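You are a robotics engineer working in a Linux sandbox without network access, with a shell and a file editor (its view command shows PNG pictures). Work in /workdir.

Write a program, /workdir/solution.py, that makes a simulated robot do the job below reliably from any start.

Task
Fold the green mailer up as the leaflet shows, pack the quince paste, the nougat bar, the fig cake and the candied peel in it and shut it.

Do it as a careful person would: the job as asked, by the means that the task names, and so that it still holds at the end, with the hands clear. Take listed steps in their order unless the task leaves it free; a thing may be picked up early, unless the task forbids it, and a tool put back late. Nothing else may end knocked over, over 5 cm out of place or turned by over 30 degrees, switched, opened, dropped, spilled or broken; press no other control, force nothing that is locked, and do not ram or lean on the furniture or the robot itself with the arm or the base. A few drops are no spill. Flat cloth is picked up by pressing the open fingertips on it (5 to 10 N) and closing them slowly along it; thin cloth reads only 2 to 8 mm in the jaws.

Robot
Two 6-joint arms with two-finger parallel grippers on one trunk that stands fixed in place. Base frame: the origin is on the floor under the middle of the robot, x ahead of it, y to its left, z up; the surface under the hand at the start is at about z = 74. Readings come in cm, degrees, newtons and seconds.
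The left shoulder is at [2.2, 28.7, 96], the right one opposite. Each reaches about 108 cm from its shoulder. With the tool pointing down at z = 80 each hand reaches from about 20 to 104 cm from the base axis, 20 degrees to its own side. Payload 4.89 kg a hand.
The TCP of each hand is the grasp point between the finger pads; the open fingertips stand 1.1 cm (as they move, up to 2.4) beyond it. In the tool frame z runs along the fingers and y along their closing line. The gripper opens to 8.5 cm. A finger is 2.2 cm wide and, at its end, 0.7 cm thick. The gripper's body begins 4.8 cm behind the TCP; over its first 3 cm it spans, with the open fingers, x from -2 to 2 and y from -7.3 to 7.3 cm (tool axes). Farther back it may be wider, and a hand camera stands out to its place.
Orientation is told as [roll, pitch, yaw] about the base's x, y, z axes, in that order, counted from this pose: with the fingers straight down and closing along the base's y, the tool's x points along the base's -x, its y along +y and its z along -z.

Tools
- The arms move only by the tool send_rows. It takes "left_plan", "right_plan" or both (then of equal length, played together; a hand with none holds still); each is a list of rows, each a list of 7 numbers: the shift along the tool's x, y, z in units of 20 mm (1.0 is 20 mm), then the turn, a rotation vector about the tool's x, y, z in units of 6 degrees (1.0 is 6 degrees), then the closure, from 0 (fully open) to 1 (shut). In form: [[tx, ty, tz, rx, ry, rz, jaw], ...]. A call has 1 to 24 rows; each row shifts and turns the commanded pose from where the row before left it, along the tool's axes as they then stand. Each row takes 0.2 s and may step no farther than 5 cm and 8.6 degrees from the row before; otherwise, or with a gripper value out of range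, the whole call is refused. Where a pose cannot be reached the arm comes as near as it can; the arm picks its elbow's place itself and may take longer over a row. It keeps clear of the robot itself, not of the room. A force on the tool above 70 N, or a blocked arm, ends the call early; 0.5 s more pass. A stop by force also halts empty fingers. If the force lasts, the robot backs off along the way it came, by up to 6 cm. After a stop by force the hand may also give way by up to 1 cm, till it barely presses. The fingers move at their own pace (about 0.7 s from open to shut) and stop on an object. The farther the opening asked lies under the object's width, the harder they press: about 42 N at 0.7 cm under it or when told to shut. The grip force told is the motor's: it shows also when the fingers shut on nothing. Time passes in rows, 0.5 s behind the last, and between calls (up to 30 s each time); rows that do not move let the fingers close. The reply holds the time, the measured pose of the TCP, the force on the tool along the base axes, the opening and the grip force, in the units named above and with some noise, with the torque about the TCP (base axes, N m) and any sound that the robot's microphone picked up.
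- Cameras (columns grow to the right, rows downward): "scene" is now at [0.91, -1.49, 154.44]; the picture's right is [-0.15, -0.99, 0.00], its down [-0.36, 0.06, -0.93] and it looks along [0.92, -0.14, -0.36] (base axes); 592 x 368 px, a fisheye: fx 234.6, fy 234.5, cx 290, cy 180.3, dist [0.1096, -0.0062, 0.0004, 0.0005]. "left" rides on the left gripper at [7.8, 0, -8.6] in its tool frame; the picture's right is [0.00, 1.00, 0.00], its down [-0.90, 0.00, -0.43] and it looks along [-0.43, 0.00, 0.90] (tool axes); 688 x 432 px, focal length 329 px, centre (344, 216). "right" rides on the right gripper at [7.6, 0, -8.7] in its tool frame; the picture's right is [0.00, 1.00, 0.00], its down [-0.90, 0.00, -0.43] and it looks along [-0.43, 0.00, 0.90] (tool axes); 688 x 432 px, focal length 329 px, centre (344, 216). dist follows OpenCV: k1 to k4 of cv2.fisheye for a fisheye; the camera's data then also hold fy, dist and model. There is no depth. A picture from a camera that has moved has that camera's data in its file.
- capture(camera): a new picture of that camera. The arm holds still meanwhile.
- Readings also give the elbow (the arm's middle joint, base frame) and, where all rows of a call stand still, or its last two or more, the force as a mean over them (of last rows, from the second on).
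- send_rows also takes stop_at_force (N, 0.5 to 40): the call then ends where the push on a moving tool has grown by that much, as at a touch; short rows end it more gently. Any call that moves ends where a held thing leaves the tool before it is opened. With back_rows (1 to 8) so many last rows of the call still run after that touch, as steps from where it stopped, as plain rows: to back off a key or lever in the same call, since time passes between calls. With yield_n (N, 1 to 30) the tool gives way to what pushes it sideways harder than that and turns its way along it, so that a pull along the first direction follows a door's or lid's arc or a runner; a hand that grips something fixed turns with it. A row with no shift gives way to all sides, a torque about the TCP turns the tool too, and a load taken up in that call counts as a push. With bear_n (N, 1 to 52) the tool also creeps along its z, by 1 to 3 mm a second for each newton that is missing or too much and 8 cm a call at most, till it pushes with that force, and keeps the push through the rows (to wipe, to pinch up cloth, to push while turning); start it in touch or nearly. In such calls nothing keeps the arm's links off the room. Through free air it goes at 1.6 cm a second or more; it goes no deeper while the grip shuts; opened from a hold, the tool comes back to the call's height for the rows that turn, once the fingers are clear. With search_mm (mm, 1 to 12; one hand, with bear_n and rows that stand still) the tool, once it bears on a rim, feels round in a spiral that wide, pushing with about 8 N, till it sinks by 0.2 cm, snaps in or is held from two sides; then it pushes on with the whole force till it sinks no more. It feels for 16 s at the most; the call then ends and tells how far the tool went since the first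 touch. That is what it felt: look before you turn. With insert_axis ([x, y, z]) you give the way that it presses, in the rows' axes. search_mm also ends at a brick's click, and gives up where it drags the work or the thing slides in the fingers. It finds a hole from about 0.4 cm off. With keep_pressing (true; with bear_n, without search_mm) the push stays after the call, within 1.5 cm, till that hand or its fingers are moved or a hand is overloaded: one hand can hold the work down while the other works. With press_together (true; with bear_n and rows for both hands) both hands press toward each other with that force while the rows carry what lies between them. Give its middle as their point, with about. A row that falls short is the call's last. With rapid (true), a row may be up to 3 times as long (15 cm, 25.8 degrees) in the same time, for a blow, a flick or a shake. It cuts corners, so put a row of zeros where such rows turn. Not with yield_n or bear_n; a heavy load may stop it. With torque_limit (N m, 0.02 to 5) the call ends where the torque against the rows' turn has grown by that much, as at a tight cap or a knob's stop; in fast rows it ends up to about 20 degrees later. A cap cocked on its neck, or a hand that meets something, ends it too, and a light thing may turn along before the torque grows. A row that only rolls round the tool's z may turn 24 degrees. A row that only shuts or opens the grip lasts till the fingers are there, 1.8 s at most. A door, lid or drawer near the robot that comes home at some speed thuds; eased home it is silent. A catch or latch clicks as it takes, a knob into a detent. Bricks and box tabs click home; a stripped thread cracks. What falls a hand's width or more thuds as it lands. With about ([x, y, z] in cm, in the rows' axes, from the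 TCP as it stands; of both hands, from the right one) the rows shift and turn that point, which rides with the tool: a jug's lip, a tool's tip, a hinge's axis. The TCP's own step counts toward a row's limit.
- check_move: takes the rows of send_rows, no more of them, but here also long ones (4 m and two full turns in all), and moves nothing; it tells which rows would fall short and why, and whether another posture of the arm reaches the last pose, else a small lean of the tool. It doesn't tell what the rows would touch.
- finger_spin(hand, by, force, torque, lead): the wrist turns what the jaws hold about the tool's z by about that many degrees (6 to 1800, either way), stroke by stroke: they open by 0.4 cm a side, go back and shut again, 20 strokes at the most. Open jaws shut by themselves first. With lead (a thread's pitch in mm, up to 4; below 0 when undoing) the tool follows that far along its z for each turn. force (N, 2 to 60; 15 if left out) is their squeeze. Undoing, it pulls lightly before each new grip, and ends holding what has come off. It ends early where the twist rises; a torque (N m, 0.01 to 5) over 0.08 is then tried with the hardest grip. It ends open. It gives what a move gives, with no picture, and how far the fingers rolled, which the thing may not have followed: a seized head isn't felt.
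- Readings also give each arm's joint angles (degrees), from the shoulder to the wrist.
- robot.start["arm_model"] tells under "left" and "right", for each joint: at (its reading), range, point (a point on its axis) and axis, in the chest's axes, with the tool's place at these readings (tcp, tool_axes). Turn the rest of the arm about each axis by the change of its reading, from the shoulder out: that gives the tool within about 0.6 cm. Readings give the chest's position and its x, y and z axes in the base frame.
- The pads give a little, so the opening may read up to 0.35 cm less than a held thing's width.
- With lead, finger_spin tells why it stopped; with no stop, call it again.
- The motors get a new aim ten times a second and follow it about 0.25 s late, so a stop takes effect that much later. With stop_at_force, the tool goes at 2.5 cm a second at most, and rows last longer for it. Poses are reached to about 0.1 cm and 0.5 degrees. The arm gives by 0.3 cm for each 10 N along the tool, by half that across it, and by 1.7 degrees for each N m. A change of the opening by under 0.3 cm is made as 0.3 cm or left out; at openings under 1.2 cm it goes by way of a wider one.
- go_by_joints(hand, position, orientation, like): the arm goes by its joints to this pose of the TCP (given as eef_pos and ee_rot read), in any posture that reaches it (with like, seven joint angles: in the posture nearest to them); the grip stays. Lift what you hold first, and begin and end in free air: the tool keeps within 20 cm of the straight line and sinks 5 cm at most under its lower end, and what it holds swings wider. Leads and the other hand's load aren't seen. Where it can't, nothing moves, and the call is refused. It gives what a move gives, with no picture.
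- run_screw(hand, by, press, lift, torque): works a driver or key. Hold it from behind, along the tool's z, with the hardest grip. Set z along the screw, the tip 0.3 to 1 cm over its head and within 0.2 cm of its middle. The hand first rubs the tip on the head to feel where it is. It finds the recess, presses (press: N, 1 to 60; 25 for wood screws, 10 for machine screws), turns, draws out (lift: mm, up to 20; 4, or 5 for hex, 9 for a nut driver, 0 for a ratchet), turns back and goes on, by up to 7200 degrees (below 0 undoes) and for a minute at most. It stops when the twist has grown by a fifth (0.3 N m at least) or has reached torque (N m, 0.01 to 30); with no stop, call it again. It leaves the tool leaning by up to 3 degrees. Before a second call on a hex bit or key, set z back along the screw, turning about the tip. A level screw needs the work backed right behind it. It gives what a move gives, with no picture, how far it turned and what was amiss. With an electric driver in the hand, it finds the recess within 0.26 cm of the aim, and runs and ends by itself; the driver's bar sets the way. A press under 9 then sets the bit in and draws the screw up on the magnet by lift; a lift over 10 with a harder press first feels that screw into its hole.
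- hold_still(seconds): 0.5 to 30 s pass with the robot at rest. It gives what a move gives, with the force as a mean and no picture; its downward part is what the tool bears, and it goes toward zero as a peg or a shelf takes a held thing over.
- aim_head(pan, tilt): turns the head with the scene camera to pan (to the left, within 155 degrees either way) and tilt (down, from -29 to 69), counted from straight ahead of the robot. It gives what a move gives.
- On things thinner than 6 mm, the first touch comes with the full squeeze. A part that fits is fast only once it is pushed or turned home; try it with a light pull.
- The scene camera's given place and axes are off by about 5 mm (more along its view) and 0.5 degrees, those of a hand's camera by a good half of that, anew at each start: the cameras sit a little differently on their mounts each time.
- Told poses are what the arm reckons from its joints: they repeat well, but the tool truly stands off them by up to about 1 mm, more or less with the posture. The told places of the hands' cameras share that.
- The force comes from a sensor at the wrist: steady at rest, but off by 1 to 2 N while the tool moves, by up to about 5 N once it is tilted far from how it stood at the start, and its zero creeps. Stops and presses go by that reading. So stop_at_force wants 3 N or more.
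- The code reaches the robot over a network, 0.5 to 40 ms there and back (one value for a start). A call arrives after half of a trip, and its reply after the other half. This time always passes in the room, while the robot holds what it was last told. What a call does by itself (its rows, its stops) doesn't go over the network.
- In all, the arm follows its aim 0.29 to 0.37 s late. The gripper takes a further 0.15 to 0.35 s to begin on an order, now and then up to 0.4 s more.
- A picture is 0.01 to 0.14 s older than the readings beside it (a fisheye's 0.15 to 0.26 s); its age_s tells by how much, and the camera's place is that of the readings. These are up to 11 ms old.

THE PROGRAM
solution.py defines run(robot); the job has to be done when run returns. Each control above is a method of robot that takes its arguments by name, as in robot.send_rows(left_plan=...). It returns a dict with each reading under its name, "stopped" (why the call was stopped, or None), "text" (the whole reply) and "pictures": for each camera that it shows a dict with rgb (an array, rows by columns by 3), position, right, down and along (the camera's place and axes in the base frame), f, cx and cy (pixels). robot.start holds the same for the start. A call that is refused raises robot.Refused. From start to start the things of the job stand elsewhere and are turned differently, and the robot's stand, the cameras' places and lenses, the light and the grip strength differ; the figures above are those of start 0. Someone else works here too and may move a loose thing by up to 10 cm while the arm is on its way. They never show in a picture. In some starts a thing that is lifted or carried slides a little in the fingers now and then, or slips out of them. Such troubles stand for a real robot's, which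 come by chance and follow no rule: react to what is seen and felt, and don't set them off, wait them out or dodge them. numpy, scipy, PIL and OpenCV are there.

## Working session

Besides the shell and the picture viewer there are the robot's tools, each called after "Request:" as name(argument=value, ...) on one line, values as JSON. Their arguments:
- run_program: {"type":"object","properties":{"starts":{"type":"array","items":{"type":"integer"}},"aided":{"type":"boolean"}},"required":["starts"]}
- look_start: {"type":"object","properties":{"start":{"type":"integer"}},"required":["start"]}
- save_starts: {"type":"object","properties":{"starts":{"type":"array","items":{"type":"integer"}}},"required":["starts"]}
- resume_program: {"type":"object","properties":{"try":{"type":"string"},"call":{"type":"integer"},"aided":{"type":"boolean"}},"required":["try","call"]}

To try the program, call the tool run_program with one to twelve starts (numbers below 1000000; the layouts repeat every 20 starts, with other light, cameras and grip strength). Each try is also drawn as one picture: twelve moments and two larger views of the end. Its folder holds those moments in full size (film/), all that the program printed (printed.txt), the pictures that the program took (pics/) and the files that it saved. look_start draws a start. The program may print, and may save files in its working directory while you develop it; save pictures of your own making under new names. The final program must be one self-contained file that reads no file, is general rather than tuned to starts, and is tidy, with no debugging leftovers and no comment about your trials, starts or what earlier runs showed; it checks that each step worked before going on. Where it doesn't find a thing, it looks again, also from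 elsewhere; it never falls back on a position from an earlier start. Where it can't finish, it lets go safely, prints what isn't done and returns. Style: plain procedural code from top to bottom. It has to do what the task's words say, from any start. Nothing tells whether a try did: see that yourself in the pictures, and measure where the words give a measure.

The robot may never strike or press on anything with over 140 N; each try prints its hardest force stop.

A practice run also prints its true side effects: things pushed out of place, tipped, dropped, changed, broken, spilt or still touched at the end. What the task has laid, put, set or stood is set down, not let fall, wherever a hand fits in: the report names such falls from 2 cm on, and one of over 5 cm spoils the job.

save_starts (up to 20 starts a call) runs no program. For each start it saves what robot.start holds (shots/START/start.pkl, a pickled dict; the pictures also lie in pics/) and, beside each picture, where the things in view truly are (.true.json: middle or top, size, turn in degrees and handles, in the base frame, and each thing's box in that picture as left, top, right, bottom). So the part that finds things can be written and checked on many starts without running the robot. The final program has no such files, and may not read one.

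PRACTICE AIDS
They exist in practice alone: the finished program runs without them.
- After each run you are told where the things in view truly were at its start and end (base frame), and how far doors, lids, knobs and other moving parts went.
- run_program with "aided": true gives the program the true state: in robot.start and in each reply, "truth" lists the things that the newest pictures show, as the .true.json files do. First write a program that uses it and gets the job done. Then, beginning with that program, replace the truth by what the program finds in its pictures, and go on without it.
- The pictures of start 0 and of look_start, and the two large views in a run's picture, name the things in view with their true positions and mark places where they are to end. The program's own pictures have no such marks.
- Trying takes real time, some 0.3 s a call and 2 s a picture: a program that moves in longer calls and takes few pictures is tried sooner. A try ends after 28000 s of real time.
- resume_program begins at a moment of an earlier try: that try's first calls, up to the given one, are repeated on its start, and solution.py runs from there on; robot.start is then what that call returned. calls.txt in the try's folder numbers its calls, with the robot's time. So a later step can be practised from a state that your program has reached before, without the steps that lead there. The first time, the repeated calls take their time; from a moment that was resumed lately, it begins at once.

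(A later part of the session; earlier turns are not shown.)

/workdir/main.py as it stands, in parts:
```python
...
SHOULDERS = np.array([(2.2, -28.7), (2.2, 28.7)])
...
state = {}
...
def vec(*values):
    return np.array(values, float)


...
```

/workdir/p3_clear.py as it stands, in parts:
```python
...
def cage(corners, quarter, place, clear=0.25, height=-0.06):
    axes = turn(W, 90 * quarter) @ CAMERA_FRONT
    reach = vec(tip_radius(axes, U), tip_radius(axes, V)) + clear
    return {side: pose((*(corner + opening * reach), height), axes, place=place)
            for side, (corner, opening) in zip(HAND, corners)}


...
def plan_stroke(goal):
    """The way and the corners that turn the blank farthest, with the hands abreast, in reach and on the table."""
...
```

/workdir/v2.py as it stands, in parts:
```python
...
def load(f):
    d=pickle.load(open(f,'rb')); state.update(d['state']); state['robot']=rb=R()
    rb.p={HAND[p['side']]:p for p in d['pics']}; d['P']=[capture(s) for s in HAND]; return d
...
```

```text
truly, at the start (base frame, cm): green mailer middle [57.8, -10.8, 74.1], turned -82.0 degrees; quince paste middle [76.1, 16.1, 74.9], turned -89.0 degrees; green mailer inside top [58.2, -10.8, 74.3], turned -82.0 degrees; nougat bar middle [64.8, 33.2, 74.8], turned -113.0 degrees; fig cake middle [74.1, -36.8, 74.9], turned -157.0 degrees; candied peel middle [75.7, -26.1, 74.8], turned -18.0 degrees; green mailer right inner wall middle [60.4, -29.8, 74.1], turned to 0.0 degrees (shut 90.0, open 0.0); green mailer right wall top middle [60.0, -26.7, 74.1], turned to 0.0 degrees (shut 90.0, open 0.0); green mailer left inner wall middle [55.2, 8.2, 74.1], turned to 0.0 degrees (shut 90.0, open 0.0); green mailer right outer wall middle [59.5, -23.4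, 74.1], turned to -0.0 degrees (shut 90.0, open 0.0); green mailer left wall top middle [55.6, 5.0, 74.1], turned to 0.0 degrees (shut 90.0, open 0.0); green mailer right front ear middle [51.1, -23.8, 74.1], turned to -0.0 degrees (shut 90.0, open 0.0); green mailer right back ear middle [67.7, -21.5, 74.1], turned to 0.0 degrees (shut 90.0, open 0.0); green mailer left outer wall middle [56.0, 1.8, 74.1], turned to -0.0 degrees (shut 90.0, open 0.0); green mailer left front ear middle [47.8, -0.1, 74.1], turned to -0.0 degrees (shut 90.0, open 0.0); green mailer left back ear middle [64.5, 2.2, 74.1], turned to 0.0 degrees (shut 90.0, open 0.0)
truly, at the end (base frame, cm): green mailer right wall top middle [54.9, -9.4, 79.9], turned to 92.7 degrees (shut 90.0, open 0.0); green mailer left wall top middle [54.3, 9.6, 80.0], turned to 88.5 degrees (shut 90.0, open 0.0); green mailer right lid wing middle [54.9, -8.5, 77.6], turned to 93.1 degrees (shut 90.0, open 0.0); green mailer left lid wing middle [54.3, 8.7, 77.6], turned to 91.5 degrees (shut 90.0, open 0.0); green mailer right outer wall middle [54.9, -9.7, 77.1], turned to 89.5 degrees (shut 90.0, open 0.0); green mailer left outer wall middle [54.3, 9.9, 77.1], turned to 89.5 degrees (shut 90.0, open 0.0); green mailer right inner wall middle [54.9, -9.0, 77.1], turned to 86.6 degrees (shut 90.0, open 0.0); green mailer left inner wall middle [54.3, 9.2, 77.1], turned to 90.8 degrees (shut 90.0, open 0.0); green mailer lid middle [54.6, 0.1, 79.7], turned to 91.1 degrees (shut 90.0, open 0.0); green mailer front wall middle [48.9, -0.1, 77.0], turned to 89.1 degrees (shut 90.0, open 0.0); green mailer tuck flap middle [49.2, -0.1, 76.9], turned to 88.4 degrees (shut 90.0, open 0.0); green mailer back wall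 middle [60.2, 0.3, 77.1], turned to 91.3 degrees (shut 90.0, open 0.0)
truly, parts that move: green mailer right inner wall turns from 90 (shut) to 0 (open) degrees: 0 at the start, 0 to 99.8 on the way, 86.6 at the end; green mailer right wall top turns from 90 (shut) to 0 (open) degrees: 0 at the start, 0 to 99.4 on the way, 92.7 at the end; green mailer left inner wall turns from 90 (shut) to 0 (open) degrees: 0 at the start, 0 to 109.4 on the way, 90.8 at the end; green mailer right outer wall turns from 90 (shut) to 0 (open) degrees: -0 at the start, -0 to 90.4 on the way, 89.5 at the end; green mailer left wall top turns from 90 (shut) to 0 (open) degrees: 0 at the start, -0.7 to 95.4 on the way, 88.5 at the end; green mailer right front ear turns from 90 (shut) to 0 (open) degrees: -0 at the start, -20.7 to 149.5 on the way, 89.5 at the end; green mailer right back ear turns from 90 (shut) to 0 (open) degrees: 0 at the start, -52.9 to 146.1 on the way, 89.5 at the end; green mailer left outer wall turns from 90 (shut) to 0 (open) degrees: -0 at the start, -0 to 90.4 on the way, 89.5 at the end
Backing off: stopped in row 7 (left hand): the held thing left the tool; the commanded pose is now the measured one
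Backing off: stopped in row 10 (right hand): the held thing left the tool; the commanded pose is now the measured one
The mailer is folded, packed and shut.

start 711: the program ran to its end; ended at 893 s after 401 calls; force stops 0; side effects: none; picture: runs/098_start711/film.png
truly, at the start (base frame, cm): green mailer middle [74.6, -6.2, 74.1], turned 96.0 degrees; quince paste middle [88.6, 13.8, 74.9], turned -25.0 degrees; green mailer inside top [74.2, -6.3, 74.3], turned 96.0 degrees; nougat bar middle [75.2, 23.8, 74.8], turned -43.0 degrees; fig cake middle [66.4, -48.5, 74.9], turned -53.0 degrees; candied peel middle [88.5, -32.6, 74.8], turned 165.0 degrees; green mailer right inner wall middle [72.6, 12.8, 74.1], turned to 0.0 degrees (shut 90.0, open 0.0); green mailer right back ear middle [65.0, 4.8, 74.1], turned to 0.0 degrees (shut 90.0, open 0.0); green mailer right lid wing middle [56.5, 2.7, 74.1], turned to 0.0 degrees (shut 90.0, open 0.0); green mailer right wall top middle [72.9, 9.6, 74.1], turned to 0.0 degrees (shut 90.0, open 0.0); green mailer left inner wall middle [76.7, -25.3, 74.1], turned to 0.0 degrees (shut 90.0, open 0.0); green mailer right outer wall middle [73.3, 6.4, 74.1], turned to -0.0 degrees (shut 90.0, open 0.0); green mailer left back ear middle [67.6, -19.1, 74.1], turned to 0.0 degrees (shut 90.0, open 0.0); green mailer left wall top middle [76.4, -22.1, 74.1], turned to 0.0 degrees (shut 90.0, open 0.0); green mailer left lid wing middle [58.9, -18.8, 74.1], turned to 0.0 degrees (shut 90.0, open 0.0); green mailer left outer wall middle [76.0, -18.9, 74.1], turned to -0.0 degrees (shut 90.0, open 0.0)
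truly, at the end (base frame, cm): green mailer right wall top middle [58.5, -9.4, 79.9], turned to 92.5 degrees (shut 90.0, open 0.0); green mailer left wall top middle [57.6, 9.6, 80.0], turned to 88.6 degrees (shut 90.0, open 0.0); green mailer right lid wing middle [58.5, -8.5, 77.6], turned to 92.4 degrees (shut 90.0, open 0.0); green mailer right outer wall middle [58.5, -9.7, 77.1], turned to 89.5 degrees (shut 90.0, open 0.0); green mailer left lid wing middle [57.7, 8.7, 77.6], turned to 92.8 degrees (shut 90.0, open 0.0); green mailer right inner wall middle [58.5, -9.0, 77.1], turned to 86.8 degrees (shut 90.0, open 0.0); green mailer left outer wall middle [57.6, 10.0, 77.1], turned to 89.5 degrees (shut 90.0, open 0.0); green mailer left inner wall middle [57.6, 9.3, 77.1], turned to 90.7 degrees (shut 90.0, open 0.0); green mailer lid middle [58.1, 0.1, 79.7], turned to 91.1 degrees (shut 90.0, open 0.0); green mailer front wall middle [52.4, -0.2, 77.0], turned to 89.1 degrees (shut 90.0, open 0.0); green mailer tuck flap middle [52.7, -0.1, 76.9], turned to 88.4 degrees (shut 90.0, open 0.0); green mailer back wall middle [63.6, 0.4, 77.1], turned to 91.3 degrees (shut 90.0, open 0.0)
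truly, parts that move: green mailer right inner wall turns from 90 (shut) to 0 (open) degrees: 0 at the start, 0 to 109.9 on the way, 86.8 at the end; green mailer right back ear turns from 90 (shut) to 0 (open) degrees: 0 at the start, -52.9 to 146.7 on the way, 89.5 at the end; green mailer right lid wing turns from 90 (shut) to 0 (open) degrees: 0 at the start, 0 to 157 on the way, 92.4 at the end; green mailer right wall top turns from 90 (shut) to 0 (open) degrees: 0 at the start, -0.1 to 99.3 on the way, 92.5 at the end; green mailer left inner wall turns from 90 (shut) to 0 (open) degrees: 0 at the start, 0 to 100.6 on the way, 90.7 at the end; green mailer right outer wall turns from 90 (shut) to 0 (open) degrees: -0 at the start, -0.1 to 90.4 on the way, 89.5 at the end; green mailer left back ear turns from 90 (shut) to 0 (open) degrees: 0 at the start, -52.9 to 146 on the way, 89.5 at the end; green mailer left wall top turns from 90 (shut) to 0 (open) degrees: 0 at the start, -0.6 to 96.2 on the way, 88.6 at the end
The mailer is folded, packed and shut.

start 712: the program ran to its end; ended at 1029 s after 457 calls; force stops 0; side effects: none; picture: runs/098_start712/film.png
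truly, at the start (base frame, cm): green mailer middle [76.7, 18.1, 74.1], turned -147.0 degrees; quince paste middle [83.4, 51.2, 74.9], turned 43.0 degrees; green mailer inside top [76.9, 17.8, 74.3], turned -147.0 degrees; nougat bar middle [73.6, 40.9, 74.8], turned 13.0 degrees; fig cake middle [73.3, -20.4, 74.9], turned 114.0 degrees; candied peel middle [86.3, -22.6, 74.8], turned 138.0 degrees; green mailer right lid wing middle [77.0, -2.1, 74.1], turned to 0.0 degrees (shut 90.0, open 0.0); green mailer right back ear middle [71.3, 4.5, 74.1], turned to 0.0 degrees (shut 90.0, open 0.0); green mailer right inner wall middle [60.7, 7.5, 74.1], turned to 0.0 degrees (shut 90.0, open 0.0); green mailer front wall middle [72.0, 25.2, 74.1], turned to 0.0 degrees (shut 90.0, open 0.0); green mailer right wall top middle [63.3, 9.3, 74.1], turned to 0.0 degrees (shut 90.0, open 0.0); green mailer right outer wall middle [66.0, 11.1, 74.1], turned to -0.0 degrees (shut 90.0, open 0.0); green mailer left front ear middle [82.0, 31.7, 74.1], turned to -0.0 degrees (shut 90.0, open 0.0); green mailer right front ear middle [62.0, 18.5, 74.1], turned to -0.0 degrees (shut 90.0, open 0.0); green mailer lid middle [86.0, 3.9, 74.1], turned to -0.0 degrees (shut 90.0, open 0.0); green mailer back wall middle [81.4, 10.9, 74.1], turned to -0.0 degrees (shut 90.0, open 0.0)
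truly, at the end (base frame, cm): green mailer left wall top middle [61.3, 9.1, 79.9], turned to 91.6 degrees (shut 90.0, open 0.0); green mailer right wall top middle [61.0, -9.9, 80.0], turned to 90.5 degrees (shut 90.0, open 0.0); green mailer left lid wing middle [61.3, 8.2, 77.6], turned to 91.5 degrees (shut 90.0, open 0.0); green mailer right lid wing middle [61.0, -9.0, 77.6], turned to 93.4 degrees (shut 90.0, open 0.0); green mailer left outer wall middle [61.4, 9.5, 77.1], turned to 89.5 degrees (shut 90.0, open 0.0); green mailer right outer wall middle [61.0, -10.3, 77.1], turned to 89.5 degrees (shut 90.0, open 0.0); green mailer left inner wall middle [61.3, 8.7, 77.1], turned to 87.7 degrees (shut 90.0, open 0.0); green mailer right inner wall middle [61.0, -9.5, 77.1], turned to 88.8 degrees (shut 90.0, open 0.0); green mailer lid middle [61.2, -0.4, 79.8], turned to 90.7 degrees (shut 90.0, open 0.0); green mailer tuck flap middle [55.8, -0.3, 77.0], turned to 88.8 degrees (shut 90.0, open 0.0); green mailer front wall middle [55.5, -0.3, 77.0], turned to 89.1 degrees (shut 90.0, open 0.0); green mailer back wall middle [66.7, -0.5, 77.1], turned to 91.3 degrees (shut 90.0, open 0.0)
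truly, parts that move: green mailer right lid wing turns from 90 (shut) to 0 (open) degrees: 0 at the start, 0 to 158.5 on the way, 93.4 at the end; green mailer right back ear turns from 90 (shut) to 0 (open) degrees: 0 at the start, -49.1 to 148.9 on the way, 89.5 at the end; green mailer right inner wall turns from 90 (shut) to 0 (open) degrees: 0 at the start, 0 to 99 on the way, 88.8 at the end; green mailer front wall turns from 90 (shut) to 0 (open) degrees: 0 at the start, -0.4 to 142.1 on the way, 89.1 at the end; green mailer right wall top turns from 90 (shut) to 0 (open) degrees: 0 at the start, 0 to 99.3 on the way, 90.5 at the end; green mailer right outer wall turns from 90 (shut) to 0 (open) degrees: -0 at the start, -0 to 90.4 on the way, 89.5 at the end; green mailer left front ear turns from 90 (shut) to 0 (open) degrees: -0 at the start, -16 to 149.9 on the way, 89.5 at the end; green mailer right front ear turns from 90 (shut) to 0 (open) degrees: -0 at the start, -16 to 143.7 on the way, 89.5 at the end
The mailer is folded, packed and shut.

start 714: the program ran to its end; ended at 915 s after 418 calls; force stops 0; side effects: none; picture: runs/098_start714/film.png
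truly, at the start (base frame, cm): green mailer middle [64.2, -10.2, 74.1], turned -93.0 degrees; quince paste middle [66.2, 20.6, 74.9], turned -5.0 degrees; green mailer inside top [64.6, -10.2, 74.3], turned -93.0 degrees; nougat bar middle [76.9, 26.8, 74.8], turned 32.0 degrees; fig cake middle [56.8, -40.3, 74.9], turned -58.0 degrees; candied peel middle [70.7, -44.6, 74.8], turned -123.0 degrees; green mailer left inner wall middle [65.2, 9.0, 74.1], turned to 0.0 degrees (shut 90.0, open 0.0); green mailer left wall top middle [65.1, 5.8, 74.1], turned to 0.0 degrees (shut 90.0, open 0.0); green mailer left outer wall middle [64.9, 2.5, 74.1], turned to -0.0 degrees (shut 90.0, open 0.0); green mailer right inner wall middle [63.1, -29.3, 74.1], turned to 0.0 degrees (shut 90.0, open 0.0); green mailer left front ear middle [56.4, 2.2, 74.1], turned to -0.0 degrees (shut 90.0, open 0.0); green mailer right wall top middle [63.3, -26.1, 74.1], turned to 0.0 degrees (shut 90.0, open 0.0); green mailer right outer wall middle [63.4, -22.9, 74.1], turned to -0.0 degrees (shut 90.0, open 0.0); green mailer right front ear middle [55.1, -21.7, 74.1], turned to -0.0 degrees (shut 90.0, open 0.0); green mailer left back ear middle [73.2, 1.3, 74.1], turned to 0.0 degrees (shut 90.0, open 0.0); green mailer right back ear middle [71.9, -22.6, 74.1], turned to 0.0 degrees (shut 90.0, open 0.0)
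truly, at the end (base frame, cm): green mailer right wall top middle [58.6, -9.6, 80.0], turned to 90.1 degrees (shut 90.0, open 0.0); green mailer left wall top middle [58.2, 9.4, 80.0], turned to 88.3 degrees (shut 90.0, open 0.0); green mailer right lid wing middle [58.6, -8.7, 77.6], turned to 92.5 degrees (shut 90.0, open 0.0); green mailer left lid wing middle [58.2, 8.5, 77.6], turned to 93.0 degrees (shut 90.0, open 0.0); green mailer right outer wall middle [58.6, -10.0, 77.1], turned to 89.5 degrees (shut 90.0, open 0.0); green mailer left outer wall middle [58.2, 9.7, 77.1], turned to 89.5 degrees (shut 90.0, open 0.0); green mailer right inner wall middle [58.6, -9.3, 77.1], turned to 89.2 degrees (shut 90.0, open 0.0); green mailer left inner wall middle [58.2, 9.0, 77.1], turned to 91.0 degrees (shut 90.0, open 0.0); green mailer lid middle [58.4, -0.1, 79.7], turned to 91.1 degrees (shut 90.0, open 0.0); green mailer front wall middle [52.7, -0.2, 77.0], turned to 89.1 degrees (shut 90.0, open 0.0); green mailer tuck flap middle [53.0, -0.2, 76.9], turned to 88.5 degrees (shut 90.0, open 0.0); green mailer back wall middle [64.0, 0.0, 77.1], turned to 91.3 degrees (shut 90.0, open 0.0)
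truly, parts that move: green mailer left inner wall turns from 90 (shut) to 0 (open) degrees: 0 at the start, 0 to 103.1 on the way, 91 at the end; green mailer left wall top turns from 90 (shut) to 0 (open) degrees: 0 at the start, -0.6 to 93.9 on the way, 88.3 at the end; green mailer left outer wall turns from 90 (shut) to 0 (open) degrees: -0 at the start, -0 to 90.4 on the way, 89.5 at the end; green mailer right inner wall turns from 90 (shut) to 0 (open) degrees: 0 at the start, 0 to 109.1 on the way, 89.2 at the end; green mailer left front ear turns from 90 (shut) to 0 (open) degrees: -0 at the start, -21.6 to 146 on the way, 89.5 at the end; green mailer right wall top turns from 90 (shut) to 0 (open) degrees: 0 at the start, 0 to 99.5 on the way, 90.1 at the end; green mailer right outer wall turns from 90 (shut) to 0 (open) degrees: -0 at the start, -0 to 90.4 on the way, 89.5 at the end; green mailer right front ear turns from 90 (shut) to 0 (open) degrees: -0 at the start, -21.6 to 148.8 on the way, 89.5 at the end
Backing off: stopped in row 9 (left hand): the held thing left the tool; the commanded pose is now the measured one
Backing off: stopped in row 20 (left hand): the held thing left the tool; the commanded pose is now the measured one
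The mailer is folded, packed and shut.

start 715: the program ran to its end; ended at 818 s after 366 calls; force stops 0; side effects: none; picture: runs/098_start715/film.png
truly, at the start (base frame, cm): green mailer middle [71.8, 0.0, 74.1], turned -57.0 degrees; quince paste middle [68.9, 29.0, 74.9], turned -139.0 degrees; green mailer inside top [72.1, 0.2, 74.3], turned -57.0 degrees; nougat bar middle [69.8, 39.6, 74.8], turned -100.0 degrees; fig cake middle [64.8, -45.4, 74.9], turned 106.0 degrees; candied peel middle [84.6, -31.4, 74.8], turned -165.0 degrees; green mailer left inner wall middle [61.5, 16.1, 74.1], turned to 0.0 degrees (shut 90.0, open 0.0); green mailer left wall top middle [63.2, 13.4, 74.1], turned to 0.0 degrees (shut 90.0, open 0.0); green mailer left outer wall middle [64.9, 10.7, 74.1], turned to -0.0 degrees (shut 90.0, open 0.0); green mailer left front ear middle [58.2, 5.5, 74.1], turned to -0.0 degrees (shut 90.0, open 0.0); green mailer left back ear middle [72.4, 14.6, 74.1], turned to 0.0 degrees (shut 90.0, open 0.0); green mailer right front ear middle [71.1, -14.7, 74.1], turned to -0.0 degrees (shut 90.0, open 0.0); green mailer right inner wall middle [82.1, -16.2, 74.1], turned to 0.0 degrees (shut 90.0, open 0.0); green mailer left lid wing middle [80.3, 18.3, 74.1], turned to 0.0 degrees (shut 90.0, open 0.0); green mailer right wall top middle [80.4, -13.5, 74.1], turned to 0.0 degrees (shut 90.0, open 0.0); green mailer front wall middle [64.6, -4.6, 74.1], turned to 0.0 degrees (shut 90.0, open 0.0)
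truly, at the end (base frame, cm): green mailer left wall top middle [63.5, 9.4, 80.0], turned to 86.5 degrees (shut 90.0, open 0.0); green mailer right wall top middle [63.4, -9.6, 80.0], turned to 90.1 degrees (shut 90.0, open 0.0); green mailer left lid wing middle [63.5, 8.5, 77.6], turned to 92.3 degrees (shut 90.0, open 0.0); green mailer right lid wing middle [63.4, -8.7, 77.6], turned to 93.6 degrees (shut 90.0, open 0.0); green mailer left outer wall middle [63.5, 9.7, 77.1], turned to 89.5 degrees (shut 90.0, open 0.0); green mailer right outer wall middle [63.4, -10.0, 77.1], turned to 89.5 degrees (shut 90.0, open 0.0); green mailer left inner wall middle [63.5, 9.0, 77.1], turned to 92.8 degrees (shut 90.0, open 0.0); green mailer right inner wall middle [63.4, -9.3, 77.1], turned to 89.2 degrees (shut 90.0, open 0.0); green mailer lid middle [63.5, -0.1, 79.7], turned to 91.1 degrees (shut 90.0, open 0.0); green mailer front wall middle [57.8, -0.1, 77.0], turned to 89.1 degrees (shut 90.0, open 0.0); green mailer tuck flap middle [58.1, -0.1, 76.9], turned to 88.4 degrees (shut 90.0, open 0.0); green mailer back wall middle [69.1, -0.2, 77.1], turned to 91.3 degrees (shut 90.0, open 0.0)
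truly, parts that move: green mailer left inner wall turns from 90 (shut) to 0 (open) degrees: 0 at the start, 0 to 110.5 on the way, 92.8 at the end; green mailer left wall top turns from 90 (shut) to 0 (open) degrees: 0 at the start, -0.6 to 95.8 on the way, 86.5 at the end; green mailer left outer wall turns from 90 (shut) to 0 (open) degrees: -0 at the start, -0 to 90.4 on the way, 89.5 at the end; green mailer left front ear turns from 90 (shut) to 0 (open) degrees: -0 at the start, -20 to 146.9 on the way, 89.5 at the end; green mailer left back ear turns from 90 (shut) to 0 (open) degrees: 0 at the start, -50.1 to 146.3 on the way, 89.5 at the end; green mailer right front ear turns from 90 (shut) to 0 (open) degrees: -0 at the start, -20 to 147.6 on the way, 89.5 at the end; green mailer right inner wall turns from 90 (shut) to 0 (open) degrees: 0 at the start, 0 to 110.4 on the way, 89.2 at the end; green mailer left lid wing turns from 90 (shut) to 0 (open) degrees: 0 at the start, 0 to 156.5 on the way, 92.3 at the end
The mailer is folded, packed and shut.

start 716: the program ran to its end; ended at 166 s after 107 calls; force stops 0; side effects: none; picture: runs/098_start716/film.png
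truly, at the start (base frame, cm): green mailer middle [79.8, -8.4, 74.1], turned 167.0 degrees; quince paste middle [71.3, 32.0, 74.9], turned 125.0 degrees; green mailer inside top [79.7, -8.8, 74.3], turned 167.0 degrees; nougat bar middle [73.3, 23.3, 74.8], turned 149.0 degrees; fig cake middle [62.4, -36.9, 74.9], turned -118.0 degrees; candied peel middle [76.1, -50.3, 74.8], turned 119.0 degrees; green mailer right front ear middle [70.1, 2.5, 74.1], turned to -0.0 degrees (shut 90.0, open 0.0); green mailer right inner wall middle [61.1, -4.0, 74.1], turned to 0.0 degrees (shut 90.0, open 0.0); green mailer right wall top middle [64.2, -4.7, 74.1], turned to 0.0 degrees (shut 90.0, open 0.0); green mailer tuck flap middle [74.0, -32.7, 74.1], turned to -0.0 degrees (shut 90.0, open 0.0); green mailer right outer wall middle [67.4, -5.5, 74.1], turned to -0.0 degrees (shut 90.0, open 0.0); green mailer right lid wing middle [65.3, -22.5, 74.1], turned to 0.0 degrees (shut 90.0, open 0.0); green mailer lid middle [75.9, -24.9, 74.1], turned to -0.0 degrees (shut 90.0, open 0.0); green mailer front wall middle [81.7, -0.1, 74.1], turned to 0.0 degrees (shut 90.0, open 0.0); green mailer right back ear middle [66.2, -13.8, 74.1], turned to 0.0 degrees (shut 90.0, open 0.0); green mailer back wall middle [77.8, -16.7, 74.1], turned to -0.0 degrees (shut 90.0, open 0.0)
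truly, at the end (base frame, cm): green mailer middle [74.2, 5.1, 74.2], turned 176.0 degrees; green mailer inside top [74.2, 4.7, 74.3], turned 176.0 degrees; fig cake middle [62.4, -36.9, 74.9], turned -118.0 degrees; candied peel middle [76.1, -50.3, 74.8], turned 119.0 degrees; green mailer left front ear middle [86.7, 12.7, 74.2], turned to 0.0 degrees (shut 90.0, open 0.0); green mailer right lid wing middle [62.3, -11.3, 74.2], turned to 0.0 degrees (shut 90.0, open 0.0); green mailer left wall top middle [90.1, 4.1, 74.2], turned to 0.0 degrees (shut 90.0, open 0.0); green mailer left outer wall middle [86.9, 4.3, 74.2], turned to 0.0 degrees (shut 90.0, open 0.0); green mailer left inner wall middle [93.3, 3.9, 74.2], turned to -0.0 degrees (shut 90.0, open 0.0); green mailer tuck flap middle [72.6, -19.9, 74.2], turned to 0.1 degrees (shut 90.0, open 0.0); green mailer lid middle [73.1, -11.9, 74.2], turned to 0.0 degrees (shut 90.0, open 0.0); green mailer front wall middle [74.7, 13.6, 74.2], turned to 0.1 degrees (shut 90.0, open 0.0); green mailer right back ear middle [61.7, -2.6, 74.2], turned to 0.0 degrees (shut 90.0, open 0.0); green mailer left back ear middle [85.6, -4.1, 74.2], turned to 0.0 degrees (shut 90.0, open 0.0); green mailer back wall middle [73.7, -3.5, 74.2], turned to -0.0 degrees (shut 90.0, open 0.0); green mailer left lid wing middle [83.9, -12.6, 74.2], turned to 0.0 degrees (shut 90.0, open 0.0)
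truly, parts that move: green mailer right front ear turns from 90 (shut) to 0 (open) degrees: -0 at the start, -0 to -0 on the way, 0 at the end; green mailer right inner wall turns from 90 (shut) to 0 (open) degrees: 0 at the start, 0 to 0.2 on the way, 0.1 at the end; green mailer right wall top turns from 90 (shut) to 0 (open) degrees: 0 at the start, -0.2 to 0 on the way, -0.1 at the end; green mailer tuck flap turns from 90 (shut) to 0 (open) degrees: -0 at the start, -0 to 0.1 on the way, 0.1 at the end; green mailer right outer wall turns from 90 (shut) to 0 (open) degrees: -0 at the start, -0 to -0 on the way, 0 at the end; green mailer right lid wing turns from 90 (shut) to 0 (open) degrees: 0 at the start, 0 to 0 on the way, 0 at the end; green mailer lid turns from 90 (shut) to 0 (open) degrees: -0 at the start, -0 to -0 on the way, 0 at the end; green mailer front wall turns from 90 (shut) to 0 (open) degrees: 0 at the start, 0 to 0.1 on the way, 0.1 at the end
Backing off: a pose is out of reach
Backing off: a pose is out of reach
Backing off: a pose is out of reach
Backing off: a pose is out of reach
Backing off: a pose is out of reach
Backing off: a pose is out of reach
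Backing off: a pose is out of reach
Not done: fold the mailer, pack it, shut it (the flat mailer could not be slid to the edge of the table).

start 717: the program ran to its end; ended at 839 s after 380 calls; force stops 0; side effects: none; picture: runs/098_start717/film.png
truly, at the start (base frame, cm): green mailer middle [65.8, 1.5, 74.1], turned -98.0 degrees; quince paste middle [69.8, 31.8, 74.9], turned -17.0 degrees; green mailer inside top [66.2, 1.4, 74.3], turned -98.0 degrees; nougat bar middle [82.8, 23.2, 74.8], turned 165.0 degrees; fig cake middle [82.9, -23.8, 74.9], turned 22.0 degrees; candied peel middle [77.2, -33.4, 74.8], turned -23.0 degrees; green mailer right inner wall middle [63.3, -17.5, 74.1], turned to 0.0 degrees (shut 90.0, open 0.0); green mailer right wall top middle [63.8, -14.4, 74.1], turned to 0.0 degrees (shut 90.0, open 0.0); green mailer right outer wall middle [64.2, -11.2, 74.1], turned to -0.0 degrees (shut 90.0, open 0.0); green mailer right front ear middle [55.9, -9.3, 74.1], turned to -0.0 degrees (shut 90.0, open 0.0); green mailer left front ear middle [59.1, 14.4, 74.1], turned to -0.0 degrees (shut 90.0, open 0.0); green mailer right back ear middle [72.6, -11.5, 74.1], turned to 0.0 degrees (shut 90.0, open 0.0); green mailer left inner wall middle [68.4, 20.5, 74.1], turned to 0.0 degrees (shut 90.0, open 0.0); green mailer left wall top middle [67.9, 17.3, 74.1], turned to 0.0 degrees (shut 90.0, open 0.0); green mailer left outer wall middle [67.5, 14.1, 74.1], turned to -0.0 degrees (shut 90.0, open 0.0); green mailer front wall middle [57.4, 2.6, 74.1], turned to 0.0 degrees (shut 90.0, open 0.0)
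truly, at the end (base frame, cm): green mailer left wall top middle [64.4, 9.4, 80.0], turned to 89.1 degrees (shut 90.0, open 0.0); green mailer right wall top middle [63.8, -9.6, 80.0], turned to 87.2 degrees (shut 90.0, open 0.0); green mailer left lid wing middle [64.4, 8.5, 77.6], turned to 92.8 degrees (shut 90.0, open 0.0); green mailer right lid wing middle [63.9, -8.7, 77.6], turned to 92.1 degrees (shut 90.0, open 0.0); green mailer left outer wall middle [64.4, 9.7, 77.1], turned to 89.5 degrees (shut 90.0, open 0.0); green mailer right outer wall middle [63.8, -10.0, 77.1], turned to 89.5 degrees (shut 90.0, open 0.0); green mailer left inner wall middle [64.4, 9.0, 77.1], turned to 90.2 degrees (shut 90.0, open 0.0); green mailer right inner wall middle [63.8, -9.2, 77.1], turned to 92.0 degrees (shut 90.0, open 0.0); green mailer lid middle [64.2, -0.1, 79.7], turned to 91.2 degrees (shut 90.0, open 0.0); green mailer front wall middle [58.4, 0.1, 77.0], turned to 89.2 degrees (shut 90.0, open 0.0); green mailer tuck flap middle [58.7, 0.1, 76.9], turned to 88.3 degrees (shut 90.0, open 0.0); green mailer back wall middle [69.7, -0.3, 77.1], turned to 91.2 degrees (shut 90.0, open 0.0)
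truly, parts that move: green mailer right inner wall turns from 90 (shut) to 0 (open) degrees: 0 at the start, 0 to 109.5 on the way, 92 at the end; green mailer right wall top turns from 90 (shut) to 0 (open) degrees: 0 at the start, 0 to 99.5 on the way, 87.2 at the end; green mailer right outer wall turns from 90 (shut) to 0 (open) degrees: -0 at the start, -0 to 90.4 on the way, 89.5 at the end; green mailer right front ear turns from 90 (shut) to 0 (open) degrees: -0 at the start, -22.7 to 147.4 on the way, 89.5 at the end; green mailer left front ear turns from 90 (shut) to 0 (open) degrees: -0 at the start, -22.7 to 147.8 on the way, 89.5 at the end; green mailer right back ear turns from 90 (shut) to 0 (open) degrees: 0 at the start, -48.1 to 146.1 on the way, 89.5 at the end; green mailer left inner wall turns from 90 (shut) to 0 (open) degrees: 0 at the start, 0 to 110.7 on the way, 90.2 at the end; green mailer left wall top turns from 90 (shut) to 0 (open) degrees: 0 at the start, -0.6 to 93.2 on the way, 89.1 at the end
The mailer is folded, packed and shut.

start 718: the program ran to its end; ended at 856 s after 380 calls; force stops 0; side effects: none; picture: runs/098_start718/film.png
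truly, at the start (base frame, cm): green mailer middle [61.4, -8.2, 74.1], turned 180.0 degrees; quince paste middle [49.1, 22.9, 74.9], turned 37.0 degrees; green mailer inside top [61.4, -8.6, 74.3], turned 180.0 degrees; nougat bar middle [58.2, 40.0, 74.8], turned 167.0 degrees; fig cake middle [50.8, -47.0, 74.9], turned 58.0 degrees; candied peel middle [43.0, -31.4, 74.8], turned 87.0 degrees; green mailer tuck flap middle [61.4, -33.2, 74.1], turned to -0.0 degrees (shut 90.0, open 0.0); green mailer left lid wing middle [72.2, -25.2, 74.1], turned to 0.0 degrees (shut 90.0, open 0.0); green mailer lid middle [61.4, -25.2, 74.1], turned to -0.0 degrees (shut 90.0, open 0.0); green mailer right lid wing middle [50.5, -25.2, 74.1], turned to 0.0 degrees (shut 90.0, open 0.0); green mailer back wall middle [61.4, -16.8, 74.1], turned to -0.0 degrees (shut 90.0, open 0.0); green mailer left back ear middle [73.4, -16.6, 74.1], turned to 0.0 degrees (shut 90.0, open 0.0); green mailer right front ear middle [49.4, 0.2, 74.1], turned to -0.0 degrees (shut 90.0, open 0.0); green mailer right back ear middle [49.4, -16.6, 74.1], turned to 0.0 degrees (shut 90.0, open 0.0); green mailer front wall middle [61.4, 0.3, 74.1], turned to 0.0 degrees (shut 90.0, open 0.0); green mailer left outer wall middle [74.1, -8.2, 74.1], turned to -0.0 degrees (shut 90.0, open 0.0)
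truly, at the end (base frame, cm): green mailer right wall top middle [55.4, -8.8, 80.0], turned to 89.4 degrees (shut 90.0, open 0.0); green mailer left wall top middle [53.8, 10.2, 79.9], turned to 91.6 degrees (shut 90.0, open 0.0); green mailer left lid wing middle [53.9, 9.3, 77.6], turned to 91.6 degrees (shut 90.0, open 0.0); green mailer right lid wing middle [55.3, -7.8, 77.6], turned to 93.9 degrees (shut 90.0, open 0.0); green mailer right outer wall middle [55.4, -9.1, 77.1], turned to 89.5 degrees (shut 90.0, open 0.0); green mailer left outer wall middle [53.8, 10.6, 77.1], turned to 89.5 degrees (shut 90.0, open 0.0); green mailer right inner wall middle [55.4, -8.4, 77.1], turned to 89.9 degrees (shut 90.0, open 0.0); green mailer left inner wall middle [53.8, 9.8, 77.1], turned to 87.7 degrees (shut 90.0, open 0.0); green mailer lid middle [54.6, 0.7, 79.7], turned to 91.1 degrees (shut 90.0, open 0.0); green mailer front wall middle [48.9, 0.3, 77.0], turned to 89.2 degrees (shut 90.0, open 0.0); green mailer tuck flap middle [49.2, 0.3, 76.9], turned to 88.4 degrees (shut 90.0, open 0.0); green mailer back wall middle [60.2, 1.2, 77.1], turned to 91.3 degrees (shut 90.0, open 0.0)
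truly, parts that move: green mailer tuck flap turns from 90 (shut) to 0 (open) degrees: -0 at the start, -2.6 to 122.4 on the way, 88.4 at the end; green mailer left lid wing turns from 90 (shut) to 0 (open) degrees: 0 at the start, -0.1 to 155.4 on the way, 91.6 at the end; green mailer lid turns from 90 (shut) to 0 (open) degrees: -0 at the start, -38.6 to 91.2 on the way, 91.1 at the end; green mailer right lid wing turns from 90 (shut) to 0 (open) degrees: 0 at the start, 0 to 159.4 on the way, 93.9 at the end; green mailer back wall turns from 90 (shut) to 0 (open) degrees: -0 at the start, -0 to 154.1 on the way, 91.3 at the end; green mailer left back ear turns from 90 (shut) to 0 (open) degrees: 0 at the start, -51.8 to 152.3 on the way, 89.5 at the end; green mailer right front ear turns from 90 (shut) to 0 (open) degrees: -0 at the start, -19.9 to 154.8 on the way, 89.5 at the end; green mailer right back ear turns from 90 (shut) to 0 (open) degrees: 0 at the start, -51.8 to 142.1 on the way, 89.5 at the end
Backing off: the fingertips caught while sliding the flat mailer
Backing off: the fingertips caught while sliding the flat mailer
The mailer is folded, packed and shut.

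start 719: the program ran to its end; ended at 877 s after 389 calls; force stops 0; side effects: none; picture: runs/098_start719/film.png
truly, at the start (base frame, cm): green mailer middle [67.2, 22.2, 74.1], turned 142.0 degrees; quince paste middle [89.5, 30.9, 74.9], turned -73.0 degrees; green mailer inside top [66.9, 21.9, 74.3], turned 142.0 degrees; nougat bar middle [65.6, 46.9, 74.8], turned 180.0 degrees; fig cake middle [54.4, -9.6, 74.9], turned -68.0 degrees; candied peel middle [57.5, -18.4, 74.8], turned 75.0 degrees; green mailer tuck flap middle [51.7, 2.6, 74.1], turned to -0.0 degrees (shut 90.0, open 0.0); green mailer left lid wing middle [65.1, 2.1, 74.1], turned to 0.0 degrees (shut 90.0, open 0.0); green mailer lid middle [56.7, 8.9, 74.1], turned to -0.0 degrees (shut 90.0, open 0.0); green mailer right inner wall middle [52.1, 34.0, 74.1], turned to 0.0 degrees (shut 90.0, open 0.0); green mailer right wall top middle [54.6, 32.1, 74.1], turned to 0.0 degrees (shut 90.0, open 0.0); green mailer right outer wall middle [57.1, 30.1, 74.1], turned to -0.0 degrees (shut 90.0, open 0.0); green mailer right front ear middle [62.9, 36.2, 74.1], turned to -0.0 degrees (shut 90.0, open 0.0); green mailer left back ear middle [71.4, 8.2, 74.1], turned to 0.0 degrees (shut 90.0, open 0.0); green mailer back wall middle [61.9, 15.5, 74.1], turned to -0.0 degrees (shut 90.0, open 0.0); green mailer right back ear middle [52.5, 23.0, 74.1], turned to 0.0 degrees (shut 90.0, open 0.0)
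truly, at the end (base frame, cm): green mailer right wall top middle [58.4, -9.4, 79.9], turned to 91.3 degrees (shut 90.0, open 0.0); green mailer left wall top middle [59.1, 9.7, 79.9], turned to 90.9 degrees (shut 90.0, open 0.0); green mailer right lid wing middle [58.5, -8.5, 77.6], turned to 90.6 degrees (shut 90.0, open 0.0); green mailer left lid wing middle [59.1, 8.7, 77.6], turned to 93.1 degrees (shut 90.0, open 0.0); green mailer left outer wall middle [59.1, 10.0, 77.1], turned to 89.5 degrees (shut 90.0, open 0.0); green mailer right outer wall middle [58.4, -9.7, 77.1], turned to 89.5 degrees (shut 90.0, open 0.0); green mailer left inner wall middle [59.1, 9.3, 77.1], turned to 88.3 degrees (shut 90.0, open 0.0); green mailer right inner wall middle [58.4, -9.0, 77.1], turned to 88.0 degrees (shut 90.0, open 0.0); green mailer lid middle [58.8, 0.1, 79.7], turned to 91.2 degrees (shut 90.0, open 0.0); green mailer front wall middle [53.0, 0.3, 77.0], turned to 89.3 degrees (shut 90.0, open 0.0); green mailer tuck flap middle [53.3, 0.3, 76.9], turned to 88.3 degrees (shut 90.0, open 0.0); green mailer back wall middle [64.3, -0.1, 77.1], turned to 91.2 degrees (shut 90.0, open 0.0)
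truly, parts that move: green mailer tuck flap turns from 90 (shut) to 0 (open) degrees: -0 at the start, -2 to 121.5 on the way, 88.3 at the end; green mailer left lid wing turns from 90 (shut) to 0 (open) degrees: 0 at the start, 0 to 157.9 on the way, 93.1 at the end; green mailer lid turns from 90 (shut) to 0 (open) degrees: -0 at the start, -38.1 to 91.3 on the way, 91.2 at the end; green mailer right inner wall turns from 90 (shut) to 0 (open) degrees: 0 at the start, 0 to 109.5 on the way, 88 at the end; green mailer right wall top turns from 90 (shut) to 0 (open) degrees: 0 at the start, 0 to 99.4 on the way, 91.3 at the end; green mailer right outer wall turns from 90 (shut) to 0 (open) degrees: -0 at the start, -0 to 90.4 on the way, 89.5 at the end; green mailer right front ear turns from 90 (shut) to 0 (open) degrees: -0 at the start, -21.7 to 148 on the way, 89.5 at the end; green mailer left back ear turns from 90 (shut) to 0 (open) degrees: 0 at the start, -50.8 to 148.3 on the way, 89.5 at the end
The mailer is folded, packed and shut.
```

View /workdir/runs/098_start716/film.png

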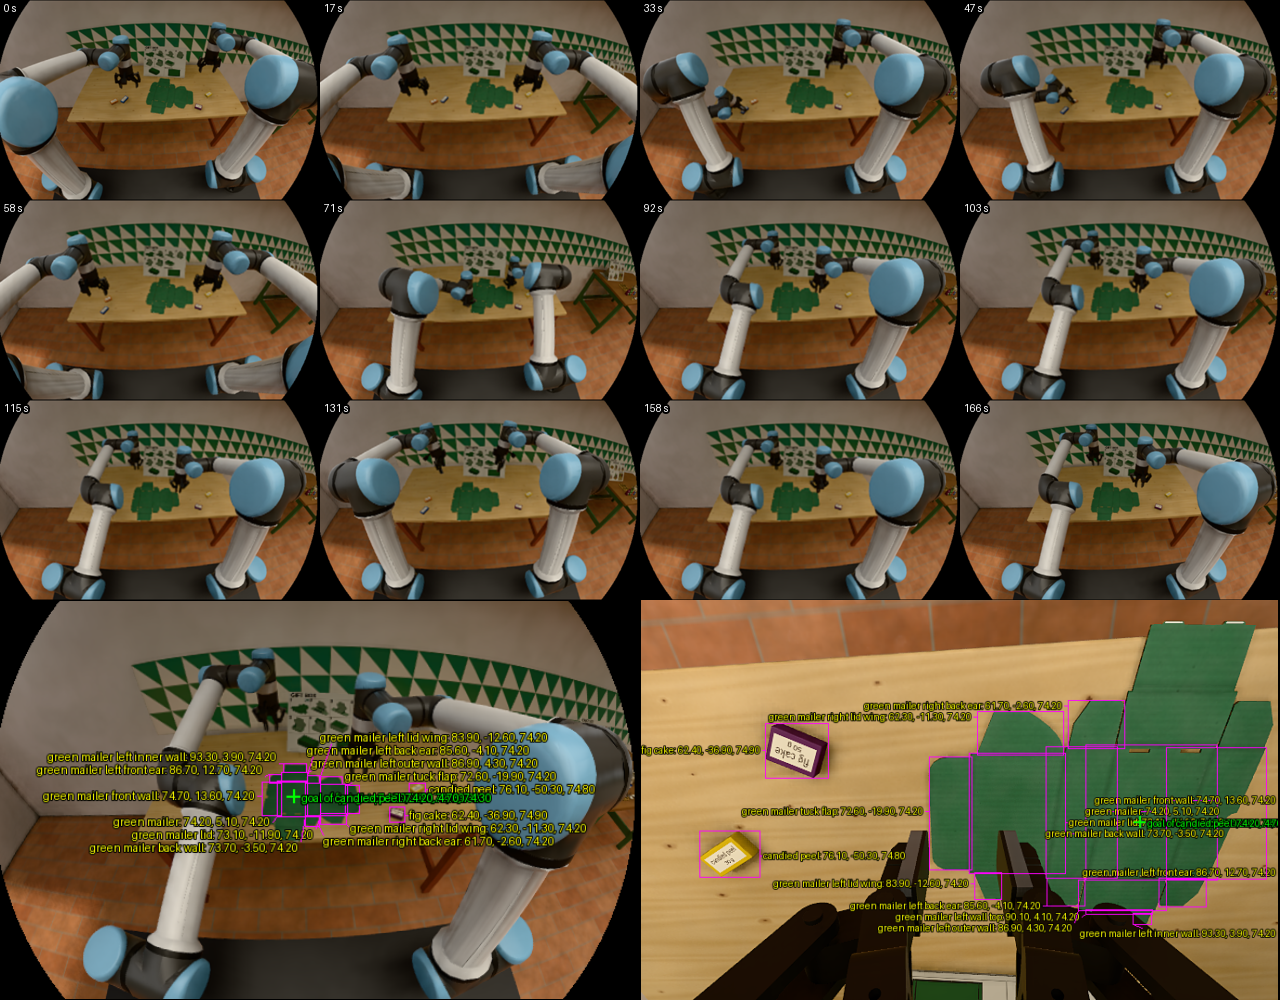

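```bash
cd /workdir && awk '{printf "%s:%s%s ", $1, $2, ($4=="send_rows"?"":"("substr($4,1,3)")")} END {print ""}' runs/098_start716/calls.txt | fold -w 200; cat > /tmp/plan.py <<'EOF'
import sys; sys.path.insert(0,'/workdir')
import numpy as np, main as m
for place in [(79.8,-8.4,167),(74.2,5.1,176)]:
    m.state.update(place=np.array(place),edge=52.7)
    goal=m.vec(52.7+7.5,0,-90)
    cost,corners,q,way=m.plan_stroke(goal)
    print(place,round(cost,1),corners,q)
    for w in way:
        c=m.cage(corners,q,w)
        print(np.round(w,1),[(s,np.round(c[s][0][:2],1).tolist(),round(np.linalg.norm(c[s][0][:2]-m.SHOULDERS[(1-s)//2]),1)) for s in c], round(np.degrees(np.arctan2(c[1][1][1,0],c[1][1][0,0]))))
EOF
python3 /tmp/plan.py
```

```text
1:2.2 2:2.2(cap) 3:2.3(cap) 4:4.5 5:4.5(cap) 6:4.5(cap) 7:7.5 8:7.5(cap) 9:7.5(cap) 10:10.9 11:10.9(cap) 12:11.0(cap) 13:16.5 14:16.5(cap) 15:16.6(cap) 16:18.8 17:18.8(cap) 18:18.8(cap) 19:22.2 20:22.
2(cap) 21:23.4 22:25.0 23:27.4 24:28.6 25:31.0 26:32.9 27:34.9 28:36.1 29:37.5 30:41.3 31:41.3(cap) 32:42.6 33:44.2 34:46.6 35:47.8 36:49.1 37:51.2 38:53.2 39:54.4 40:55.8 41:58.3 42:58.3(cap) 43:58.4
(cap) 44:60.6 45:60.6(cap) 46:60.6(cap) 47:64.2 48:64.2(cap) 49:64.2(cap) 50:69.1 51:71.1 52:72.1 53:79.9 54:81.2 55:83.4 56:86.8 57:86.8(cap) 58:86.8(cap) 59:90.4 60:92.4 61:93.4 62:94.4 63:97.8 64:9
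7.8(cap) 65:97.8(cap) 66:101.3 67:103.3 68:104.3 69:105.5 70:108.9 71:108.9(cap) 72:108.9(cap) 73:112.5 74:114.7 75:115.7 76:116.9 77:120.2 78:120.2(cap) 79:120.3(cap) 80:123.8 81:125.8 82:126.7 83:12
7.9 84:131.3 85:131.3(cap) 86:131.3(cap) 87:135.0 88:137.2 89:138.2 90:139.3 91:142.7 92:142.7(cap) 93:142.8(cap) 94:146.3 95:148.7 96:149.7 97:150.8 98:154.2 99:154.2(cap) 100:154.3(cap) 101:157.9 10
2:160.1 103:161.1 104:162.2 105:164.4 106:165.3 107:166.3 
(79.8, -8.4, 167) 96.7 (((-8.7, 21.6), (-1, 1)), ((14.6, -5.7), (1, -1))) 1
[ 79.8  -8.4 167. ] [(1, [84.5, -32.6], np.float64(82.4)), (-1, [65.8, 1.7], np.float64(69.1))] 167
[ 73.7   4.4 167. ] [(1, [78.4, -19.8], np.float64(76.7)), (-1, [59.7, 14.5], np.float64(59.2))] 167
[ 73.6   4.4 168.9] [(1, [79.1, -19.6], np.float64(77.4)), (-1, [59.2, 14.0], np.float64(58.9))] 169
[ 73.4   4.4 170.8] [(1, [79.7, -19.4], np.float64(78.1)), (-1, [58.7, 13.6], np.float64(58.5))] 171
[ 73.3   4.5 172.6] [(1, [80.3, -19.2], np.float64(78.7)), (-1, [58.3, 13.1], np.float64(58.2))] 173
[ 73.1   4.5 174.5] [(1, [81.0, -18.9], np.float64(79.4)), (-1, [57.9, 12.6], np.float64(58.0))] 174
[ 73.    4.5 176.4] [(1, [81.6, -18.6], np.float64(80.0)), (-1, [57.5, 12.1], np.float64(57.7))] 176
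[ 72.8   4.5 178.2] [(1, [82.2, -18.3], np.float64(80.7)), (-1, [57.1, 11.6], np.float64(57.5))] 178
[ 72.7   4.5 180.1] [(1, [82.8, -18.0], np.float64(81.3)), (-1, [56.7, 11.1], np.float64(57.3))] -180
[ 72.5   4.5 182. ] [(1, [83.4, -17.7], np.float64(81.9)), (-1, [56.4, 10.6], np.float64(57.1))] -178
(74.2, 5.1, 176) 28.1 (((8.7, 21.6), (1, 1)), ((-14.6, -5.7), (-1, -1))) 1
[ 74.2   5.1 176. ] [(1, [62.6, -16.7], np.float64(61.6)), (-1, [90.6, 10.6], np.float64(90.2))] 176
[ 73.    4.5 176. ] [(1, [61.4, -17.3], np.float64(60.3)), (-1, [89.4, 10.0], np.float64(89.2))] 176
[ 72.3   4.5 185.4] [(1, [64.4, -18.9], np.float64(63.0)), (-1, [87.5, 12.6], np.float64(86.8))] -175
[ 71.6   4.4 194.8] [(1, [67.6, -20.0], np.float64(66.0)), (-1, [85.3, 14.8], np.float64(84.2))] -165
[ 70.9   4.1 204.1] [(1, [70.9, -20.6], np.float64(69.2)), (-1, [82.7, 16.7], np.float64(81.4))] -156
[ 70.2   3.8 213.5] [(1, [74.3, -20.6], np.float64(72.5)), (-1, [79.8, 18.1], np.float64(78.4))] -147
[ 69.6   3.3 222.9] [(1, [77.6, -20.1], np.float64(75.9)), (-1, [76.8, 19.0], np.float64(75.2))] -137
[ 69.1   2.8 232.2] [(1, [80.8, -19.0], np.float64(79.2)), (-1, [73.6, 19.4], np.float64(72.0))] -128
[ 68.7   2.1 241.6] [(1, [83.8, -17.4], np.float64(82.4)), (-1, [70.5, 19.3], np.float64(68.9))] -118
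[ 68.4   1.5 251. ] [(1, [86.5, -15.4], np.float64(85.3)), (-1, [67.4, 18.7], np.float64(65.9))] -109
```

```bash
cd /workdir && cat > /tmp/reach.py <<'EOF'
import pickle, numpy as np
from scipy.spatial.transform import Rotation as R
from scipy.optimize import least_squares
s=pickle.load(open('/workdir/shots/16/start.pkl','rb'))
am=s['arm_model']['left']
J=am['joints'] if 'joints' in am else None
print({k:(v if k!='joints' else '...') for k,v in am.items()})
for j in J: print(j)
print(s['chest position'] if 'chest position' in s else [k for k in s if 'chest' in k])
EOF
python3 /tmp/reach.py
```

```text
{'at': [16.84, 8.68, 0.0, 93.96, 102.58, 90.02, 16.81], 'range': [[-170.0, 170.0], [-95.0, 112.0], [0.0, 0.0], [2.0, 164.0], [-66.0, 273.0], [-170.0, 170.0], [-175.0, 175.0]], 'point': [[6.0, 42.0, 0.0], [2.0, 28.79, 0.0], [2.0, 28.79, 0.0], [11.93, 39.47, 42.01], [48.54, 28.39, 33.44], [44.87, 16.24, 33.44], [54.43, 13.35, 23.43]], 'axis': [[0.0, 0.0, -1.0], [0.2897, 0.9571, 0.0], [0.0, 0.0, 0.0], [0.2897, 0.9571, 0.0], [-0.2897, -0.9571, 0.0], [0.9571, -0.2897, -0.001], [0.0009, -0.0006, 1.0]], 'slides': [False, False, False, False, False, False, False], 'tcp': [54.42, 13.36, 9.22], 'tool_axes': [[-1.0, 0.0005, 0.0009], [0.0005, 1.0, 0.0006], [-0.0009, 0.0006, -1.0]]}Traceback (most recent call last):
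  File "/tmp/reach.py", line 8, in <module>
    for j in J: print(j)
             ^
TypeError: 'NoneType' object is not iterable
```

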